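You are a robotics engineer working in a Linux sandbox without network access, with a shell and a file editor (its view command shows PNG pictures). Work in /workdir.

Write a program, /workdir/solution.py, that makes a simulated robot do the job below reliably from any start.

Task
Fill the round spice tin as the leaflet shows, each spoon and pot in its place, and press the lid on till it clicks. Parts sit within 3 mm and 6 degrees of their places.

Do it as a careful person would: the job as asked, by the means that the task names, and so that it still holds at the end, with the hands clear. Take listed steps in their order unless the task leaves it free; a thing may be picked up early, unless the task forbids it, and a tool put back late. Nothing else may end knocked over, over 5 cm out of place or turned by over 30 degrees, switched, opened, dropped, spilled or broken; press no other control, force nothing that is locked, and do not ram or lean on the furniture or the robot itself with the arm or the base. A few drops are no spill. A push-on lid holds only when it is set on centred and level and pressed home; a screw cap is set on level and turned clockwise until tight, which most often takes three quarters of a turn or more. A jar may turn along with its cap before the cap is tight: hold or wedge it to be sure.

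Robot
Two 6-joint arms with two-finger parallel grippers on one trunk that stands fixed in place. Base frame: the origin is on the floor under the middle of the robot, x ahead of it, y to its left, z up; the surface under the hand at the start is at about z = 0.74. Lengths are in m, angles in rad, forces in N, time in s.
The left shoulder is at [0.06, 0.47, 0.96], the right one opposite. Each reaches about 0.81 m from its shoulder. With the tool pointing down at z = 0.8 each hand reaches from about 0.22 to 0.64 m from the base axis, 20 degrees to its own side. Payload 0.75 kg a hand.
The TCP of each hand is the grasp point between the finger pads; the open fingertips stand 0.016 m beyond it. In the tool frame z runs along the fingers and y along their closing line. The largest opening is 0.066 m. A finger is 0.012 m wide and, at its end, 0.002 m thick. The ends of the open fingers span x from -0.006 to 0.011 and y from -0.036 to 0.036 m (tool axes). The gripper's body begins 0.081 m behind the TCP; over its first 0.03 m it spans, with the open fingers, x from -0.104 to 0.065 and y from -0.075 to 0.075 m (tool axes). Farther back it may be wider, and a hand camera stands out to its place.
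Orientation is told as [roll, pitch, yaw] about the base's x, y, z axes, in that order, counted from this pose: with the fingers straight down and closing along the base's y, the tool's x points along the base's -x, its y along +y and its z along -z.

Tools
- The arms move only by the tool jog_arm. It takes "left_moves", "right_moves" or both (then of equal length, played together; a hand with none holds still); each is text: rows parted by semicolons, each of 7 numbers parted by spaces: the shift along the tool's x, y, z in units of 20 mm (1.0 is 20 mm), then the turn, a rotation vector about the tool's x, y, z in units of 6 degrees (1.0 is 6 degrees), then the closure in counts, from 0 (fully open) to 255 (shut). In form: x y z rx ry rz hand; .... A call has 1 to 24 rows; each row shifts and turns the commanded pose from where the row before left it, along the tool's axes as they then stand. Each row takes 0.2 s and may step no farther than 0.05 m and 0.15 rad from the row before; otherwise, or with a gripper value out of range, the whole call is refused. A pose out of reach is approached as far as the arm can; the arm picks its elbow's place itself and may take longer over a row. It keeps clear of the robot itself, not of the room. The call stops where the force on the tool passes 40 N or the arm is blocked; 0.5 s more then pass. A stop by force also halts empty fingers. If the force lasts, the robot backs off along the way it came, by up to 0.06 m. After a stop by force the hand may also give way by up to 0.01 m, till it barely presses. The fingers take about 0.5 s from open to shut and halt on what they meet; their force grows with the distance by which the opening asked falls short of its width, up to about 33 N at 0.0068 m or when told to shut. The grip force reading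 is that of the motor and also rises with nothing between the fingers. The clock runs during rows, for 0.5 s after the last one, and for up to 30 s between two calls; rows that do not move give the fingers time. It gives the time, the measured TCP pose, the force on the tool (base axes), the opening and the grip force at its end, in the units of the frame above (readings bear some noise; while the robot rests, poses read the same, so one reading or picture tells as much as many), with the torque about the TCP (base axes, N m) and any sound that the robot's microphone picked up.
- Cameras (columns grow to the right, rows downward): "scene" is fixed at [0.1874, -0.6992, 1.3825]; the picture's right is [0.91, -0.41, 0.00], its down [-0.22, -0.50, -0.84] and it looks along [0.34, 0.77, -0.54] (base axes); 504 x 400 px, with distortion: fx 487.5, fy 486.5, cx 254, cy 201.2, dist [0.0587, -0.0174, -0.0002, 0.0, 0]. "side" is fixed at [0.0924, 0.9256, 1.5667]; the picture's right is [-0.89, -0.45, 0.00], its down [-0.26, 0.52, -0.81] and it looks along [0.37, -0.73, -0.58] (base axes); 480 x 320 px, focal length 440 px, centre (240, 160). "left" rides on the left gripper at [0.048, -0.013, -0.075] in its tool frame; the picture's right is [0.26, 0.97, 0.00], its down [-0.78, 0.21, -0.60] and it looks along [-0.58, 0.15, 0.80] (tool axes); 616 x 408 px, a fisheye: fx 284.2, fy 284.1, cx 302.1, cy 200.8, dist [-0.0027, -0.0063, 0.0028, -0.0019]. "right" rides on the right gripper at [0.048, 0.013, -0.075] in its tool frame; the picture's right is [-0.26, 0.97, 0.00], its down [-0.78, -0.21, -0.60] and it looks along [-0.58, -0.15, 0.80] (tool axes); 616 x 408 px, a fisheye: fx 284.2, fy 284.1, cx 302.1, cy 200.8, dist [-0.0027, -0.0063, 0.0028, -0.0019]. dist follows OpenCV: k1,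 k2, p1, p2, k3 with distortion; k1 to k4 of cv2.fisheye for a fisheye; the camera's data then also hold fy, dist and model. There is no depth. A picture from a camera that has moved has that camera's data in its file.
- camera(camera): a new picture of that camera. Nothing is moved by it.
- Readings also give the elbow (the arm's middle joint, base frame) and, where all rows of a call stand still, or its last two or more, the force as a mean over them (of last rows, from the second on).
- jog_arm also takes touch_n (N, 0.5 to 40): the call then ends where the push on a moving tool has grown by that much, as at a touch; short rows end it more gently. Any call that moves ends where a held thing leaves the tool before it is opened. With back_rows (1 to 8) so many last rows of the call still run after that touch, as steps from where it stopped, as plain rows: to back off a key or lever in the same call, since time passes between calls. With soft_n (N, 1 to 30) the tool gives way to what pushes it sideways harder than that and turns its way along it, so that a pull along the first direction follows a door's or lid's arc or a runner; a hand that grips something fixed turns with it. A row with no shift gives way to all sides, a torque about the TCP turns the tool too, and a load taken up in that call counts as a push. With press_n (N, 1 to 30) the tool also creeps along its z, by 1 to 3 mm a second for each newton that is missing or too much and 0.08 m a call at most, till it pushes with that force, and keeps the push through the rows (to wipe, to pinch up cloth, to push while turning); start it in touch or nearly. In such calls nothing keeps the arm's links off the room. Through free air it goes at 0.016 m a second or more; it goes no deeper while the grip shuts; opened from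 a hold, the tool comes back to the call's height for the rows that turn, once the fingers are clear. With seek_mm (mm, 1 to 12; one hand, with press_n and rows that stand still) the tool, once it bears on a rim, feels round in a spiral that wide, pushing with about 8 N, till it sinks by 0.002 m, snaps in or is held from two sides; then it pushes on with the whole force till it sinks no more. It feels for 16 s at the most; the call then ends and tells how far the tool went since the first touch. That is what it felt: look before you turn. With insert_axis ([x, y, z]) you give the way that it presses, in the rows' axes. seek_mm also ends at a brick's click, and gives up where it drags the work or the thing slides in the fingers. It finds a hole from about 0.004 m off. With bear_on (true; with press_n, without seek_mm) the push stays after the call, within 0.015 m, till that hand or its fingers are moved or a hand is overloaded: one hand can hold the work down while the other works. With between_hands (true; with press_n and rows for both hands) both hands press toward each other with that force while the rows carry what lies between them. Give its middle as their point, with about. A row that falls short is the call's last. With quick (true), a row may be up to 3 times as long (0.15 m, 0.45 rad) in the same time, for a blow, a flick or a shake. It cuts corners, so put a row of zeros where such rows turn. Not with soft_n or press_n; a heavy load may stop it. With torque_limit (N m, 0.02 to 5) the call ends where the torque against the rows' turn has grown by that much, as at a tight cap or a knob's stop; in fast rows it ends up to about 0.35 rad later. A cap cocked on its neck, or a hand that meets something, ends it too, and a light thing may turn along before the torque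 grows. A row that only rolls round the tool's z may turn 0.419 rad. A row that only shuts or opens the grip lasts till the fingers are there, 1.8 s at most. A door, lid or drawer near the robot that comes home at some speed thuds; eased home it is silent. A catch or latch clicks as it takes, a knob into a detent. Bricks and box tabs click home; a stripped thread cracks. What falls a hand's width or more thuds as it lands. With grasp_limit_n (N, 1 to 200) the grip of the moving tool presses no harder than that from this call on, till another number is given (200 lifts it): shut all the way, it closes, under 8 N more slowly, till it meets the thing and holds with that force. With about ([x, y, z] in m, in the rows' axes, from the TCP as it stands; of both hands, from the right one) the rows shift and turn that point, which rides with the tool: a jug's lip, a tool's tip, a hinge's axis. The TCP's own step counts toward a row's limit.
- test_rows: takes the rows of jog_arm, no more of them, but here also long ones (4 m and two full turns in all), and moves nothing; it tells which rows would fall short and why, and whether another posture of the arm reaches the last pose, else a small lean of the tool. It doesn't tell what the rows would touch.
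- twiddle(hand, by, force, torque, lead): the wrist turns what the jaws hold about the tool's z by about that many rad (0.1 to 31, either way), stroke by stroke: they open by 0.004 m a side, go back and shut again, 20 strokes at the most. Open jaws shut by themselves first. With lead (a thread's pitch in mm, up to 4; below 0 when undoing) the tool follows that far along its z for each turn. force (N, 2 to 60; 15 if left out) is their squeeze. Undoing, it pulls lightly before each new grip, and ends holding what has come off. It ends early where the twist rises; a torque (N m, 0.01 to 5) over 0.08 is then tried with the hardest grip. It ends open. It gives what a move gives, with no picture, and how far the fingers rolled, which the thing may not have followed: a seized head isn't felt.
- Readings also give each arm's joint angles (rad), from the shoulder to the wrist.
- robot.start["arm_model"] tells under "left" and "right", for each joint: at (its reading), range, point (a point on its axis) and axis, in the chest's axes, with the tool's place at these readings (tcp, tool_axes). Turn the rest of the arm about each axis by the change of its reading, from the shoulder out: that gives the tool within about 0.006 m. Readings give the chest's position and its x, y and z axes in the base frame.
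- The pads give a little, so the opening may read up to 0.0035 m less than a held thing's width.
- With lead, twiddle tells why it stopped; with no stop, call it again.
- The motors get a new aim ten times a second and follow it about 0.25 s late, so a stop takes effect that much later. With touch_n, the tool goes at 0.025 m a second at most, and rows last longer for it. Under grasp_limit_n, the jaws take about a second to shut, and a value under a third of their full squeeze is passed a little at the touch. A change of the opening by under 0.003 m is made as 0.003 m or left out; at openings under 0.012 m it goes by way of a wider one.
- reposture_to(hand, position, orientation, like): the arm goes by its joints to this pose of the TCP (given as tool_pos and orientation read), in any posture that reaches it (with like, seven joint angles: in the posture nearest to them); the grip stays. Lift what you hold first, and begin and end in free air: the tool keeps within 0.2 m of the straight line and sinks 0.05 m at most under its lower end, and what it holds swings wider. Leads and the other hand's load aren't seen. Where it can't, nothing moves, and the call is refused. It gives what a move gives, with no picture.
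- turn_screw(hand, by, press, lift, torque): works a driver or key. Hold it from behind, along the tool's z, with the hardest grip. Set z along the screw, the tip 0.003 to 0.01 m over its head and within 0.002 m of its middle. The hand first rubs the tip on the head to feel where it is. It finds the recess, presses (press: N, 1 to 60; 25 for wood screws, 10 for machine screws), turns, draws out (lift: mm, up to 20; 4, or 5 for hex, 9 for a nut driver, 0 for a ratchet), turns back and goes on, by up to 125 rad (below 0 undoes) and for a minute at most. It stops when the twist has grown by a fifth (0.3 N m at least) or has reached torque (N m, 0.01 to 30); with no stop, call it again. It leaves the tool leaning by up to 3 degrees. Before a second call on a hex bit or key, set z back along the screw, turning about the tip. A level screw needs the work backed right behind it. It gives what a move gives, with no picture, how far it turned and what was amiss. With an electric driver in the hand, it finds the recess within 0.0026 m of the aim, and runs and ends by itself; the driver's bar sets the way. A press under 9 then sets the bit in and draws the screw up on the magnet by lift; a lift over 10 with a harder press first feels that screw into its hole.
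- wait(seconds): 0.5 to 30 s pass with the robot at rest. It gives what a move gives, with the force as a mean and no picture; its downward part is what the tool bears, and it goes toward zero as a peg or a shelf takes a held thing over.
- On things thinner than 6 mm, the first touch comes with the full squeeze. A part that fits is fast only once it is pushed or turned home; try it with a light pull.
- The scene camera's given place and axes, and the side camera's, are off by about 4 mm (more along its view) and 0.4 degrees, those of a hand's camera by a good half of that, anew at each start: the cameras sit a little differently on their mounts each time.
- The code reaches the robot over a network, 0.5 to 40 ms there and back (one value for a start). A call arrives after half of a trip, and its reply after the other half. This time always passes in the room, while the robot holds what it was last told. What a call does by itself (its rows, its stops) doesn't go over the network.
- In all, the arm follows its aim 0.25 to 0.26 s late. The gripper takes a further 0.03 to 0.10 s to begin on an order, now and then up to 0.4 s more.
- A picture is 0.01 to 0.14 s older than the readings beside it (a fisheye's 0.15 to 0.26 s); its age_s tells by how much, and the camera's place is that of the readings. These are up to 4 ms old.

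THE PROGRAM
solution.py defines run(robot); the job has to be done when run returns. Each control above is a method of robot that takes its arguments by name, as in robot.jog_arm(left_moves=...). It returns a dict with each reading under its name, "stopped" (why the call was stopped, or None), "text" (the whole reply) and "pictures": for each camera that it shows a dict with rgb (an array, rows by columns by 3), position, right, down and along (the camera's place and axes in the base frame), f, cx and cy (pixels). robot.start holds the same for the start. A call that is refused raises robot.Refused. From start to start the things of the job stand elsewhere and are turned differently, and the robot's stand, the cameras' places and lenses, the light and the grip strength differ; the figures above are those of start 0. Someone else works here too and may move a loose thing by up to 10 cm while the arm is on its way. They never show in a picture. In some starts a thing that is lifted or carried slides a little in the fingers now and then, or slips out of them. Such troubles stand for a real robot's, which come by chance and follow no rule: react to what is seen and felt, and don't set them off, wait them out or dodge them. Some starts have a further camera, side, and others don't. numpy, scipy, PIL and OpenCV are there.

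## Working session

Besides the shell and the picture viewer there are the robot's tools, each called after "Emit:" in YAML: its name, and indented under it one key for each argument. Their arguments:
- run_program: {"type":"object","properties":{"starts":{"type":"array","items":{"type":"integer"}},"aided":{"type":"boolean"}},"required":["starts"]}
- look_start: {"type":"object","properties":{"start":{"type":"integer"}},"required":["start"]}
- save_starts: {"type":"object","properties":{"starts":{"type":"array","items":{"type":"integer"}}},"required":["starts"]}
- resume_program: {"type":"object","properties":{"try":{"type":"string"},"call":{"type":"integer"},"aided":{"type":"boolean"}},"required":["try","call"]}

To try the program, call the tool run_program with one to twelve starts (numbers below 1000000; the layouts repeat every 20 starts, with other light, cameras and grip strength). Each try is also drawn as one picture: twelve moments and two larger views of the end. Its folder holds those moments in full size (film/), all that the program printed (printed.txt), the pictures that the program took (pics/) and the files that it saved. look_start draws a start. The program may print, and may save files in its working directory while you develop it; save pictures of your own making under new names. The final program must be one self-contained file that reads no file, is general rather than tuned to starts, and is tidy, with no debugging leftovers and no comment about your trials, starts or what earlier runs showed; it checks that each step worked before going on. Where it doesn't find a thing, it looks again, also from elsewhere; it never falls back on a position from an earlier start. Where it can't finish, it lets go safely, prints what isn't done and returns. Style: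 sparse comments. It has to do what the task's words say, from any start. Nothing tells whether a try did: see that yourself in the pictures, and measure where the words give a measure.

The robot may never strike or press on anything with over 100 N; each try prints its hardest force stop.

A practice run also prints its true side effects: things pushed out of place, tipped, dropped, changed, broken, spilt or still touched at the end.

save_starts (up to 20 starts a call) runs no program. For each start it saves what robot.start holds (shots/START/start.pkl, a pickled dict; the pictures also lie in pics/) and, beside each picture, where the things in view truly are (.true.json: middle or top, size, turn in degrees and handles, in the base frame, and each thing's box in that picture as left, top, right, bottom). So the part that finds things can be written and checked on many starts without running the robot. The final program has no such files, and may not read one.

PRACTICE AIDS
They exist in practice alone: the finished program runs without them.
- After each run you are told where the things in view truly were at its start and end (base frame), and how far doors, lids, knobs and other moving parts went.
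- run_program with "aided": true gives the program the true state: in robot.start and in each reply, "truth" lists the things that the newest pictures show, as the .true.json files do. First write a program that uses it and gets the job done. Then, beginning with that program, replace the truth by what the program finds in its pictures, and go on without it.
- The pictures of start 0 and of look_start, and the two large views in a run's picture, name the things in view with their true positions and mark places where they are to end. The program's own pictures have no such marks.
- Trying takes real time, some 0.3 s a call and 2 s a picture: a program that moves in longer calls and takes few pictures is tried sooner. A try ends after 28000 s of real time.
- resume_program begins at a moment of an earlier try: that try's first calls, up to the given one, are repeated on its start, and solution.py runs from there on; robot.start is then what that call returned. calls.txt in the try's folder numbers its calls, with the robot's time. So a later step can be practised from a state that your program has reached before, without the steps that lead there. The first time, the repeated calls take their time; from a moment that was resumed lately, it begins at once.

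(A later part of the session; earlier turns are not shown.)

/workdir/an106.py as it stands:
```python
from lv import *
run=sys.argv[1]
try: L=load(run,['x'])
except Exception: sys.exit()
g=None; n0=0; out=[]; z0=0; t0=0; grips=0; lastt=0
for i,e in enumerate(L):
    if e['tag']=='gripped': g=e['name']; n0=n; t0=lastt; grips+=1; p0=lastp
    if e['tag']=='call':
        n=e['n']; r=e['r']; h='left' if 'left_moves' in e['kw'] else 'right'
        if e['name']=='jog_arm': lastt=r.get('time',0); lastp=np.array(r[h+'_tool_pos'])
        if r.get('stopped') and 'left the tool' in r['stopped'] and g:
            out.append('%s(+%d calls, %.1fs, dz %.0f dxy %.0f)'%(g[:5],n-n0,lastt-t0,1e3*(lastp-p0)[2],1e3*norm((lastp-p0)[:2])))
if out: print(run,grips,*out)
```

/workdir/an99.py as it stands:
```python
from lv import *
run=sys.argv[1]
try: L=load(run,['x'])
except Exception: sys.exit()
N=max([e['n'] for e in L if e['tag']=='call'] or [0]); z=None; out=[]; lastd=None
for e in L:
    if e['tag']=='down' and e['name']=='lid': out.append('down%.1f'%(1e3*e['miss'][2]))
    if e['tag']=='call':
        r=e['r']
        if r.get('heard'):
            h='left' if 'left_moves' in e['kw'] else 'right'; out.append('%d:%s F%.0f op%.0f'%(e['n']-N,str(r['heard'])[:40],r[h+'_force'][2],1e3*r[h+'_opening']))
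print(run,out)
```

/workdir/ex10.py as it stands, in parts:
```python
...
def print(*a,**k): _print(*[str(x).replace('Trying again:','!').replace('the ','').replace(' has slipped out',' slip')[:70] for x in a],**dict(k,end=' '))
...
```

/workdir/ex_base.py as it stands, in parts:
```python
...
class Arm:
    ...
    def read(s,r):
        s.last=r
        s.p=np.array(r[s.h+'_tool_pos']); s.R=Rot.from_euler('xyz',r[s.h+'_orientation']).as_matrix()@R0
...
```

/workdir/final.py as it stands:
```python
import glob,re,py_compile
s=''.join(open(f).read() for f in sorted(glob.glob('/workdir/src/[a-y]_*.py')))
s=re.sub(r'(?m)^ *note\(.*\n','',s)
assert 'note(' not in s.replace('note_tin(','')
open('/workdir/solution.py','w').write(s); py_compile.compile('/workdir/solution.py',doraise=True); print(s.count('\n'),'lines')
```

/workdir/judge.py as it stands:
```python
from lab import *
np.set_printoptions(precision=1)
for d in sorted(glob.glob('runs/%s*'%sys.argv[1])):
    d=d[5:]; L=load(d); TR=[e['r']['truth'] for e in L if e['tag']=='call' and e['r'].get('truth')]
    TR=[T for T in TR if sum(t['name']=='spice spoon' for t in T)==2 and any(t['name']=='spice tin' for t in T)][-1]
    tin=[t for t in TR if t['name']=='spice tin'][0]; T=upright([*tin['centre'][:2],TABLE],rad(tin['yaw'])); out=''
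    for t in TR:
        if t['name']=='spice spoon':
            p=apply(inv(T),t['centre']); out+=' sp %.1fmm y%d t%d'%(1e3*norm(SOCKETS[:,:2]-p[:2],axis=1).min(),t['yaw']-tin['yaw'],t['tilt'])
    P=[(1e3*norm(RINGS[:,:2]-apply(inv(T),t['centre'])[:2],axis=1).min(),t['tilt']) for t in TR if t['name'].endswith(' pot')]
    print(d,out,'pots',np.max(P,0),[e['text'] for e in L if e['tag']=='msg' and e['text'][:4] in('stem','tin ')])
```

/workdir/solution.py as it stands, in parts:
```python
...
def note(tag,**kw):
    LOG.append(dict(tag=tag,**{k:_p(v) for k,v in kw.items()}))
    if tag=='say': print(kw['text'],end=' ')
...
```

Emit:
run_program:
  starts: [106,113,58,11,12,13]
  aided: true

```text
start 106: the program ran to its end; ended at 1120 s after 654 calls; force stops 0; side effects: none; picture: runs/044_start106/film.png
truly, at the start (base frame, m): spice tin middle [0.404, -0.112, 0.762], turned -98.0 degrees; salt pot middle [0.41, 0.127, 0.767], turned 97.0 degrees; chilli pot middle [0.486, 0.053, 0.767], turned 102.0 degrees; turmeric pot middle [0.331, 0.135, 0.767], turned 99.0 degrees; cardamom pot middle [0.318, 0.048, 0.767], turned 107.0 degrees; cumin pot middle [0.56, 0.116, 0.767], turned 84.0 degrees; pepper pot middle [0.404, 0.045, 0.767], turned 94.0 degrees; coriander pot middle [0.484, 0.142, 0.767], turned 88.0 degrees; spice spoon middle [0.677, 0.136, 0.779], turned -106.0 degrees; spice spoon middle [0.658, 0.069, 0.779], turned -106.0 degrees; spice tin lid middle [0.641, -0.12, 0.772], turned 88.0 degrees; mister pump middle [0.409, 0.215, 0.817], turned -90.0 degrees; kulfi cone middle [0.426, -0.319, 0.764], turned -90.0 degrees; mister cap middle [0.33, 0.225, 0.765], turned 90.0 degrees; cone lid middle [0.317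, -0.33, 0.75], turned 90.0 degrees; cone rest middle [0.425, -0.355, 0.746], turned -90.0 degrees
truly, at the end (base frame, m): spice tin middle [0.405, -0.113, 0.762], turned -98.0 degrees; salt pot middle [0.405, -0.113, 0.771], turned -32.0 degrees; chilli pot middle [0.396, -0.178, 0.771], turned -130.0 degrees; turmeric pot middle [0.457, -0.152, 0.771], turned -57.0 degrees; cardamom pot middle [0.465, -0.088, 0.771], turned -8.0 degrees; cumin pot middle [0.413, -0.05, 0.771], turned -35.0 degrees; pepper pot middle [0.354, -0.075, 0.771], turned 56.0 degrees; coriander pot middle [0.345, -0.139, 0.771], turned -111.0 degrees; spice spoon middle [0.357, -0.175, 0.775], turned -98.0 degrees; spice spoon middle [0.328, -0.104, 0.775], turned -98.0 degrees; spice tin lid middle [0.405, -0.113, 0.806], turned 41.0 degrees; mister pump middle [0.409, 0.215, 0.817], turned -90.0 degrees; mister bottle middle [0.39, 0.362, 0.81], turned -90.0 degrees; spray button middle [0.33, 0.288, 0.756], turned -90.0 degrees; cone lid middle [0.317, -0.33, 0.75], turned 90.0 degrees; kulfi cone middle [0.426, -0.319, 0.764], turned -90.0 degrees
sp- sp+ sp- sp- sp- sp+ sa+ ca+ tu+ ch- ch+ co- co+ pe+ cu+ li+ The tin is filled and its lid has clicked home.

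start 113: the program ran to its end; ended at 1108 s after 670 calls; force stops 0; side effects: none; picture: runs/044_start113/film.png
truly, at the start (base frame, m): spice tin middle [0.398, -0.106, 0.762], turned -87.0 degrees; salt pot middle [0.398, 0.112, 0.767], turned 100.0 degrees; chilli pot middle [0.482, 0.049, 0.767], turned 81.0 degrees; turmeric pot middle [0.321, 0.133, 0.767], turned 85.0 degrees; cardamom pot middle [0.315, 0.056, 0.767], turned 82.0 degrees; cumin pot middle [0.558, 0.101, 0.767], turned 80.0 degrees; pepper pot middle [0.405, 0.043, 0.767], turned 90.0 degrees; coriander pot middle [0.477, 0.153, 0.767], turned 88.0 degrees; spice spoon middle [0.635, 0.12, 0.779], turned -77.0 degrees; spice spoon middle [0.651, 0.052, 0.779], turned -77.0 degrees; spice tin lid middle [0.639, -0.115, 0.772], turned 97.0 degrees; mister pump middle [0.409, 0.215, 0.817], turned -90.0 degrees; mister cap middle [0.33, 0.225, 0.765], turned 90.0 degrees; spray button middle [0.33, 0.288, 0.756], turned -90.0 degrees; mister collar middle [0.41, 0.28, 0.76], turned 90.0 degrees; mister board middle [0.375, 0.3, 0.786], turned -90.0 degrees
truly, at the end (base frame, m): spice tin middle [0.403, -0.105, 0.762], turned -86.0 degrees; salt pot middle [0.404, -0.105, 0.771], turned -33.0 degrees; chilli pot middle [0.407, -0.17, 0.771], turned 4.0 degrees; turmeric pot middle [0.461, -0.133, 0.771], turned -61.0 degrees; cardamom pot middle [0.457, -0.068, 0.771], turned -35.0 degrees; cumin pot middle [0.4, -0.04, 0.771], turned -19.0 degrees; pepper pot middle [0.346, -0.077, 0.771], turned 73.0 degrees; coriander pot middle [0.349, -0.141, 0.771], turned 65.0 degrees; spice spoon middle [0.371, -0.175, 0.775], turned -87.0 degrees; spice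 spoon middle [0.326, -0.111, 0.775], turned -86.0 degrees; spice tin lid middle [0.403, -0.105, 0.806], turned 51.0 degrees; mister pump middle [0.409, 0.215, 0.817], turned -90.0 degrees; mister bottle middle [0.39, 0.362, 0.81], turned -90.0 degrees; kulfi cone middle [0.426, -0.319, 0.764], turned -90.0 degrees; spray button middle [0.33, 0.288, 0.756], turned -90.0 degrees; cone lid middle [0.317, -0.33, 0.75], turned 90.0 degrees
sp- sp+ sp+ sa+ Trying again: the right arm was stopped: stopped in row 6 (right hand): the held thing left the tool; the commanded pose is now the measured one
ca+ tu+ ch+ co- co+ pe+ cu+ li+ The tin is filled and its lid has clicked home.

start 58: the program ran to its end; ended at 1088 s after 661 calls; force stops 0; side effects: none; picture: runs/044_start58/film.png
truly, at the start (base frame, m): spice tin middle [0.404, -0.118, 0.762], turned -100.0 degrees; salt pot middle [0.399, 0.13, 0.767], turned 69.0 degrees; chilli pot middle [0.502, 0.039, 0.767], turned 88.0 degrees; turmeric pot middle [0.314, 0.143, 0.767], turned 114.0 degrees; cardamom pot middle [0.313, 0.051, 0.767], turned 82.0 degrees; cumin pot middle [0.552, 0.137, 0.767], turned 90.0 degrees; pepper pot middle [0.421, 0.05, 0.767], turned 105.0 degrees; coriander pot middle [0.485, 0.125, 0.767], turned 90.0 degrees; spice spoon middle [0.674, 0.121, 0.779], turned -107.0 degrees; spice spoon middle [0.654, 0.054, 0.779], turned -107.0 degrees; spice tin lid middle [0.647, -0.11, 0.772], turned 90.0 degrees; mister pump middle [0.409, 0.215, 0.817], turned -90.0 degrees; mister cap middle [0.33, 0.225, 0.765], turned 90.0 degrees; spray button middle [0.33, 0.288, 0.756], turned -90.0 degrees; mister collar middle [0.41, 0.28, 0.76], turned 90.0 degrees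; mister board middle [0.375, 0.3, 0.786], turned -90.0 degrees
truly, at the end (base frame, m): spice tin middle [0.411, -0.119, 0.762], turned -99.0 degrees; salt pot middle [0.411, -0.12, 0.771], turned -53.0 degrees; chilli pot middle [0.401, -0.184, 0.771], turned -124.0 degrees; turmeric pot middle [0.461, -0.16, 0.771], turned -45.0 degrees; cardamom pot middle [0.471, -0.097, 0.771], turned -37.0 degrees; cumin pot middle [0.421, -0.055, 0.771], turned -29.0 degrees; pepper pot middle [0.361, -0.078, 0.771], turned 74.0 degrees; coriander pot middle [0.351, -0.142, 0.771], turned -93.0 degrees; spice spoon middle [0.363, -0.18, 0.775], turned -101.0 degrees; spice spoon middle [0.335, -0.107, 0.775], turned -98.0 degrees; spice tin lid middle [0.411, -0.119, 0.806], turned 30.0 degrees; mister pump middle [0.409, 0.215, 0.817], turned -90.0 degrees; mister bottle middle [0.39, 0.362, 0.81], turned -90.0 degrees; kulfi cone middle [0.426, -0.319, 0.764], turned -90.0 degrees; cone lid middle [0.317, -0.33, 0.75], turned 90.0 degrees; spray button middle [0.33, 0.288, 0.756], turned -90.0 degrees
sp- sp+ sp+ sa+ ca+ tu+ ch- ch+ co- co+ pe+ cu+ li+ The tin is filled and its lid has clicked home.

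start 11: the program ran to its end; ended at 1093 s after 658 calls; force stops 0; side effects: none; picture: runs/044_start11/film.png
truly, at the start (base frame, m): spice tin middle [0.388, -0.11, 0.762], turned -97.0 degrees; salt pot middle [0.394, 0.148, 0.767], turned 84.0 degrees; chilli pot middle [0.483, 0.05, 0.767], turned 88.0 degrees; turmeric pot middle [0.313, 0.122, 0.767], turned 99.0 degrees; cardamom pot middle [0.325, 0.043, 0.767], turned 90.0 degrees; cumin pot middle [0.555, 0.137, 0.767], turned 84.0 degrees; pepper pot middle [0.41, 0.065, 0.767], turned 78.0 degrees; coriander pot middle [0.485, 0.141, 0.767], turned 91.0 degrees; spice spoon middle [0.64, 0.142, 0.779], turned -88.0 degrees; spice spoon middle [0.642, 0.072, 0.779], turned -88.0 degrees; spice tin lid middle [0.642, -0.104, 0.772], turned 95.0 degrees; mister pump middle [0.409, 0.215, 0.817], turned -90.0 degrees; kulfi cone middle [0.426, -0.319, 0.764], turned -90.0 degrees; mister cap middle [0.33, 0.225, 0.765], turned 90.0 degrees; cone lid middle [0.317, -0.33, 0.75], turned 90.0 degrees; cone rest middle [0.425, -0.355, 0.746], turned -90.0 degrees
truly, at the end (base frame, m): spice tin middle [0.392, -0.111, 0.762], turned -96.0 degrees; salt pot middle [0.392, -0.111, 0.771], turned -50.0 degrees; chilli pot middle [0.386, -0.174, 0.771], turned -6.0 degrees; turmeric pot middle [0.445, -0.149, 0.771], turned -65.0 degrees; cardamom pot middle [0.451, -0.084, 0.771], turned -32.0 degrees; cumin pot middle [0.399, -0.047, 0.771], turned -43.0 degrees; pepper pot middle [0.34, -0.074, 0.771], turned 52.0 degrees; coriander pot middle [0.334, -0.137, 0.771], turned -86.0 degrees; spice spoon middle [0.347, -0.174, 0.775], turned -96.0 degrees; spice spoon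 middle [0.316, -0.103, 0.775], turned -96.0 degrees; spice tin lid middle [0.392, -0.111, 0.806], turned 30.0 degrees; mister pump middle [0.409, 0.215, 0.817], turned -90.0 degrees; mister bottle middle [0.39, 0.362, 0.81], turned -90.0 degrees; kulfi cone middle [0.426, -0.319, 0.764], turned -90.0 degrees; spray button middle [0.33, 0.288, 0.756], turned -90.0 degrees; cone lid middle [0.317, -0.33, 0.75], turned 90.0 degrees
sp- sp+ sp+ sa+ ca+ tu+ ch- ch+ co- co+ pe+ cu+ li+ The tin is filled and its lid has clicked home.

start 12: the program ran to its end; ended at 1264 s after 751 calls; force stops 0; side effects: none; picture: runs/044_start12/film.png
truly, at the start (base frame, m): spice tin middle [0.388, -0.125, 0.762], turned -82.0 degrees; salt pot middle [0.409, 0.123, 0.767], turned 96.0 degrees; chilli pot middle [0.482, 0.03, 0.767], turned 89.0 degrees; turmeric pot middle [0.337, 0.118, 0.767], turned 94.0 degrees; cardamom pot middle [0.324, 0.032, 0.767], turned 82.0 degrees; cumin pot middle [0.563, 0.146, 0.767], turned 85.0 degrees; pepper pot middle [0.399, 0.035, 0.767], turned 90.0 degrees; coriander pot middle [0.486, 0.143, 0.767], turned 88.0 degrees; spice spoon middle [0.658, 0.123, 0.779], turned -82.0 degrees; spice spoon middle [0.668, 0.053, 0.779], turned -82.0 degrees; spice tin lid middle [0.645, -0.109, 0.772], turned 83.0 degrees; mister pump middle [0.409, 0.215, 0.817], turned -90.0 degrees; mister cap middle [0.33, 0.225, 0.765], turned 90.0 degrees; mister collar middle [0.41, 0.28, 0.76], turned 90.0 degrees; spray button middle [0.33, 0.288, 0.756], turned -90.0 degrees; mister bottle middle [0.39, 0.362, 0.81], turned -90.0 degrees
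truly, at the end (base frame, m): spice tin middle [0.386, -0.125, 0.762], turned -83.0 degrees; salt pot middle [0.386, -0.125, 0.771], turned -26.0 degrees; chilli pot middle [0.394, -0.19, 0.771], turned -51.0 degrees; turmeric pot middle [0.446, -0.15, 0.771], turned -55.0 degrees; cardamom pot middle [0.437, -0.086, 0.771], turned -48.0 degrees; cumin pot middle [0.377, -0.061, 0.771], turned -22.0 degrees; pepper pot middle [0.326, -0.101, 0.771], turned 138.0 degrees; coriander pot middle [0.335, -0.164, 0.771], turned -100.0 degrees; spice spoon middle [0.357, -0.197, 0.775], turned -82.0 degrees; spice spoon middle [0.309, -0.136, 0.775], turned -84.0 degrees; spice tin lid middle [0.386, -0.125, 0.806], turned 20.0 degrees; mister pump middle [0.409, 0.215, 0.817], turned -90.0 degrees; mister bottle middle [0.39, 0.362, 0.81], turned -90.0 degrees; spray button middle [0.33, 0.288, 0.756], turned -90.0 degrees; kulfi cone middle [0.426, -0.319, 0.764], turned -90.0 degrees; cone lid middle [0.317, -0.33, 0.75], turned 90.0 degrees
sp- sp+ sp+ sa+ Trying again: the cardamom pot is not where it was
ca+ tu+ ch+ co- co+ pe+ cu+ Trying again: the right arm was stopped: stopped in row 7 (right hand): the held thing left the tool; the commanded pose is now the measured one
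li+ The tin is filled and its lid has clicked home.

start 13: the program ran to its end; ended at 1438 s after 841 calls; force stops 0; side effects: none; picture: runs/044_start13/film.png
truly, at the start (base frame, m): spice tin middle [0.398, -0.106, 0.762], turned -87.0 degrees; salt pot middle [0.398, 0.112, 0.767], turned 100.0 degrees; chilli pot middle [0.482, 0.049, 0.767], turned 81.0 degrees; turmeric pot middle [0.321, 0.133, 0.767], turned 85.0 degrees; cardamom pot middle [0.315, 0.056, 0.767], turned 82.0 degrees; cumin pot middle [0.558, 0.101, 0.767], turned 80.0 degrees; pepper pot middle [0.405, 0.043, 0.767], turned 90.0 degrees; coriander pot middle [0.477, 0.153, 0.767], turned 88.0 degrees; spice spoon middle [0.635, 0.12, 0.779], turned -77.0 degrees; spice spoon middle [0.651, 0.052, 0.779], turned -77.0 degrees; spice tin lid middle [0.639, -0.115, 0.772], turned 97.0 degrees; mister pump middle [0.409, 0.215, 0.817], turned -90.0 degrees; mister cap middle [0.33, 0.225, 0.765], turned 90.0 degrees; kulfi cone middle [0.426, -0.319, 0.764], turned -90.0 degrees; cone lid middle [0.317, -0.33, 0.75], turned 90.0 degrees; spray button middle [0.33, 0.288, 0.756], turned -90.0 degrees
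truly, at the end (base frame, m): spice tin middle [0.406, -0.101, 0.762], turned -89.0 degrees; salt pot middle [0.407, -0.102, 0.771], turned 162.0 degrees; chilli pot middle [0.408, -0.166, 0.771], turned 5.0 degrees; turmeric pot middle [0.463, -0.132, 0.771], turned -56.0 degrees; cardamom pot middle [0.461, -0.068, 0.771], turned -52.0 degrees; cumin pot middle [0.405, -0.036, 0.771], turned -22.0 degrees; pepper pot middle [0.35, -0.07, 0.771], turned 61.0 degrees; coriander pot middle [0.351, -0.135, 0.771], turned -117.0 degrees; spice spoon middle [0.369, -0.169, 0.775], turned -91.0 degrees; spice spoon middle [0.329, -0.102, 0.775], turned -88.0 degrees; spice tin lid middle [0.406, -0.101, 0.806], turned 60.0 degrees; mister pump middle [0.409, 0.215, 0.817], turned -90.0 degrees; mister bottle middle [0.39, 0.362, 0.81], turned -90.0 degrees; spray button middle [0.33, 0.288, 0.756], turned -90.0 degrees; kulfi cone middle [0.426, -0.319, 0.764], turned -90.0 degrees; cone lid middle [0.317, -0.33, 0.75], turned 90.0 degrees
sp- sp+ sp+ sa+ ca+ tu+ ch+ co- Trying again: the tin is not where it was
co+ pe+ Trying again: the cumin pot is not where it was
cu+ Trying again: the right arm was stopped: stopped in row 9 (right hand): the held thing left the tool; the commanded pose is now the measured one
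Trying again: the right arm was stopped: stopped in row 5 (right hand): the held thing left the tool; the commanded pose is now the measured one
li+ The tin is filled and its lid has clicked home.
```

```bash
cd /workdir && python3 judge.py 044 | cut -c1-70; for s in 12 13 113; do python3 an106.py 044_start$s; done; for s in 106 113 58 11 12 13; do python3 an99.py 044_start$s; done; python3 lv.py 044_start13 t | grep -v " tin \| pot\|0\.[12]./" | tail -32 | cut -c1-150
```

```text
044_start12 15 lid(+1 calls, 2.3s, dz 26 dxy 2)
044_start13 16 lid(+2 calls, 5.0s, dz 103 dxy 60) lid(+2 calls, 3.8s, dz 108 dxy 12)
044_start113 15 carda(+2 calls, 4.2s, dz 82 dxy 17)
044_start106 ['down0.5', '-6:snap F16 op0']
044_start113 ['down2.3', '-6:snap F18 op0']
044_start58 ['down2.9', '-5:snap F16 op0']
044_start11 ['down7.3', 'down3.8', '-5:snap F12 op0']
044_start12 ['down3.3', '-6:snap F15 op0']
044_start13 ['down2.1', '-5:snap F18 op0']
1102 # 709 fit spoon 0.68/88 n8 [ 327.1 -106.9  744. ] yaw -88 lean 0.6 d [0.  0.1 1.1] | err [ 0.4 -2.7  0. ] yaw -88 tilt 0
1103 # 709 SITS spoon [0.2 0.3 1.1] [-0.5  0.4  1.4]
1104 # 709 PLAN lid right merit -1.7 tilt 40 az -0 -> -39 tilt 40
1109 # 713 fit lid 0.62/101 n1 [ 622.9 -118.3  739.3] yaw 90 lean 0.4 d [ 0.4  0.1 -0.7] | err [ 0.6 -4.3 -0.7] yaw 99 tilt 0
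1114 # 717 fit lid 0.65/83 n1 [ 622.6 -118.2  739.2] yaw 90 lean 0.7 d [-0.2  0.1 -0. ] | err [ 0.2 -4.2 -0.8] yaw 99 tilt 0
1117 # 719 gripped 0.0267
1118 # 719 MSG turn 140 merit -0.1 az -39
1120 # 721 jog_arm right 1222.0 stopped in row 5 (right hand): the held thing left the tool; the commanded pose is now the measured one [ 612.1 -121.2
1121 # 721 MSG the right arm was stopped: stopped in row 5 (right hand): the held thing left the tool; the commanded pose is now the measured one
1165 # 758 fit lid 0.65/120 n1 [ 620.3 -118.6  739.4] yaw 0 lean 0.2 d [ 2.3  0.2 -0.6] | err [ 1.3 -3.7 -0.6] yaw 99 tilt 0
1166 # 758 fit lid 0.61/155 n1 [ 620.2 -117.8  739.8] yaw -0 lean 0.4 d [ 2.2  1.  -0.2] | err [ 1.1 -2.9 -0.2] yaw 99 tilt 0
1167 # 758 fit lid 0.58/136 n1 [ 620.2 -118.3  740.5] yaw -1 lean 0.2 d [2.2 0.5 0.5] | err [ 1.3 -3.4  0.5] yaw 99 tilt 0
1174 # 758 MSG assign lid [0.52]
1175 # 758 SEARCH lid 0.62 [ 620.3 -118.6  740. ] yaw 0 lean 0.0 | err [ 1.3 -3.6  0. ] yaw 99 tilt 0
1237 # 780 fit spoon 0.61/78 n8 [ 367.6 -174.9  744.1] yaw -89 lean 0.6 d [ 0.2 -0.2  0.7] | err [ 0.8 -2.7  0.1] yaw -91 tilt 0
1238 # 780 SITS spoon [0.3 0.  0.7] [-0.4  0.3 -0.3]
1242 # 780 fit spoon 0.66/84 n8 [ 327.8 -107.6  744. ] yaw -89 lean 0.5 d [ 0.6 -0.1  0.6] | err [ 0.9 -3.4  0. ] yaw -88 tilt 0
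1243 # 780 SITS spoon [0.6 0.2 0.6] [-0.6  0.  -0.2]
1244 # 780 PLAN lid right merit -1.7 tilt 40 az -0 -> -39 tilt 40
1249 # 784 fit lid 0.62/103 n1 [ 620.  -118.4  739.2] yaw 90 lean 0.3 d [-0.2  0.2 -0.8] | err [ 0.9 -3.4 -0.8] yaw 99 tilt 0
1258 # 792 fit lid 0.55/74 n1 [ 620.1 -118.5  739.2] yaw 90 lean 0.6 d [ 0.  -0.1 -0. ] | err [ 0.7 -3.5 -0.8] yaw 99 tilt 0
1261 # 794 gripped 0.0267
1262 # 794 MSG turn 140 merit -0.1 az -40
1268 # 798 fit lid 0.44/57 n45 [360.7 -64.3 843.3] yaw 51 lean 3.0 d [-3.1  1.8  3.5] | err [ 1.4 -2.8 -1.8] yaw 60 tilt 3
1274 # 802 fit lid 0.42/54 n45 [ 407.7 -109.4  806.3] yaw 51 lean 0.4 d [-2.3  1.5  0.5] | err [ 0.9 -3.4 -1.7] yaw 60 tilt 1
1286 # 812 fit lid 0.44/40 n45 [ 405.9 -105.1  777.1] yaw 51 lean 2.8 d [0.2 0.8 0.1] | err [ 1.5 -3.3 -1. ] yaw 60 tilt 2
1287 # 812 down [0.6 1.1 2.1] lean 2.6
1303 # 824 fit lid 0.59/270 n1 [ 405.6 -106.4  774.1] yaw 54 lean 0.7 d [ 0.2 -0.5  0. ] | err [ 1.4 -3.8 -1. ] yaw 60 tilt 0
1304 # 824 SITS lid [-0.  -0.8  0. ] [ -0.2  -1.  142.7]
1310 # 827 fit lid 0.72/113 n1 [ 405.5 -106.6  774.3] yaw 53 lean 0.8 d [ 0.1 -0.4 -0.1] | err [ 1.3 -4.  -0.7] yaw 60 tilt 0
1311 # 827 SITS lid [-0.2 -0.7 -0.1] [ -0.2  -1.2 142. ]
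1320 # 836 jog_arm right 1426.8 None [409.8 -98.5 855.8] [-1.7 -3.2 17.9] 0.0 []
```

```bash
cd /workdir && python3 judge.py 044_start1[123] | cut -c1-70; echo rc $?; python3 judge.py 044_start58 | cut -c1-70; python3 judge.py 044_start113 | cut -c1-70;  python3 judge.py 044_start106 | cut -c1-70; df -h /workdir | tail -1; free -m | head -2
```

```text
rc 0
044_start58  sp 1.3mm y-2 t0 sp 1.4mm y1 t0 pots [1.2 0. ] ['tin again
044_start113  sp 2.4mm y-1 t0 sp 1.2mm y0 t0 pots [1.6 0. ] ['tin agai
044_start106  sp 0.4mm y0 t0 sp 2.0mm y0 t0 pots [1.8 0. ] ['tin again
/dev/vda        252G   21G   61G  26% /
               total        used        free      shared  buff/cache   available
Mem:            3984         626        2983          13         598        3357
```

```bash
cd /workdir && for s in 11 12 13; do python3 - <<EOF
import sys; sys.argv=['x','044_start$s']
src=open('judge.py').read().replace("'runs/%s*'","'runs/%s'")
exec(src)
EOF
done | cut -c1-70; python3 final.py; cp solution.py sol_045.py; python3 - <<'EOF'
import ast,re
s=open('/workdir/solution.py').read(); t=ast.parse(s)
print(max(len(l) for l in s.splitlines()), 'note(' in s, 'open(' in s, 'truth' in s, 'pickle' in s)
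names=[n.name for n in ast.walk(t) if isinstance(n,(ast.FunctionDef,ast.ClassDef))]+[x.id for n in t.body if isinstance(n,ast.Assign) for tg in n.targets for x in ast.walk(tg) if isinstance(x,ast.Name)]
print([n for n in names if len(re.findall(r'\b%s\b'%n,s))<2])
print([l.strip() for l in s.splitlines() if '#' in l])
EOF
sed -n 1,22p solution.py
```

```text
044_start11  sp 1.1mm y0 t0 sp 1.9mm y0 t0 pots [1.5 0. ] ['tin again 
044_start12  sp 1.6mm y1 t0 sp 1.6mm y-1 t0 pots [1.4 0. ] ['tin again
044_start13  sp 1.1mm y-2 t0 sp 1.3mm y1 t0 pots [1.4 0. ] ['tin again
1985 lines
130 False False False False
['run']
['# ---------------------------------------------------------------- geometry', '# ---------------------------------------------------------------- one arm', "# A running joint trails its aim by a droop plus or minus its friction, rad; the shoulder's grow with the arm's lever.", '# How far the arm may learn to lead a joint beyond that, with a light load and with a heavy one.', '# Spread of the reading errors: base shift and turn, joint offsets, sag, tool shift and turn.', '# ---------------------------------------------------------------- pictures', "# A finger's outline as the camera sees it, from its inner face: outer edge, the two tip corners, inner edge.", '# Responses to colour profiles across an edge, sampled each half pixel; over 1 counts as an edge.', '# ---------------------------------------------------------------- the tin (frame on the table under its middle)', '# ---------------------------------------------------------------- calibration', '# ---------------------------------------------------------------- pots, spoons and lid', '# How far a fit may shift and turn: a standing thing, a seated one, a held one (ahead of the fingers, across them and up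).', '# ---------------------------------------------------------------- choosing a grip', "# At pose start the hand grips across this width, with the tool's point pad at the thing's point; at pose end it lets go.", '# ---------------------------------------------------------------- the job', "# Calibration views: azimuth from the shoulder's bearing, tilt, distance, bearing in the picture (degrees, m).", '# Spots that a survey looks at, for the left hand and mirrored for the right.', '# Where a thing is offered to its place, one try after the other: ahead of the fingers and to their left.', '# moving', '# seeing', '# handling', '# the whole']
import collections
import copy
import functools
import itertools

import cv2
import numpy as np
from scipy.optimize import linear_sum_assignment
from scipy.spatial.distance import cdist

TABLE = 0.74
UP = np.array([0.0, 0.0, 1.0])
DOWNWARD = np.diag([-1.0, 1.0, -1.0])
rad, norm = np.radians, np.linalg.norm


class Trouble(Exception):
    """A step did not work out."""


# ---------------------------------------------------------------- geometry
```

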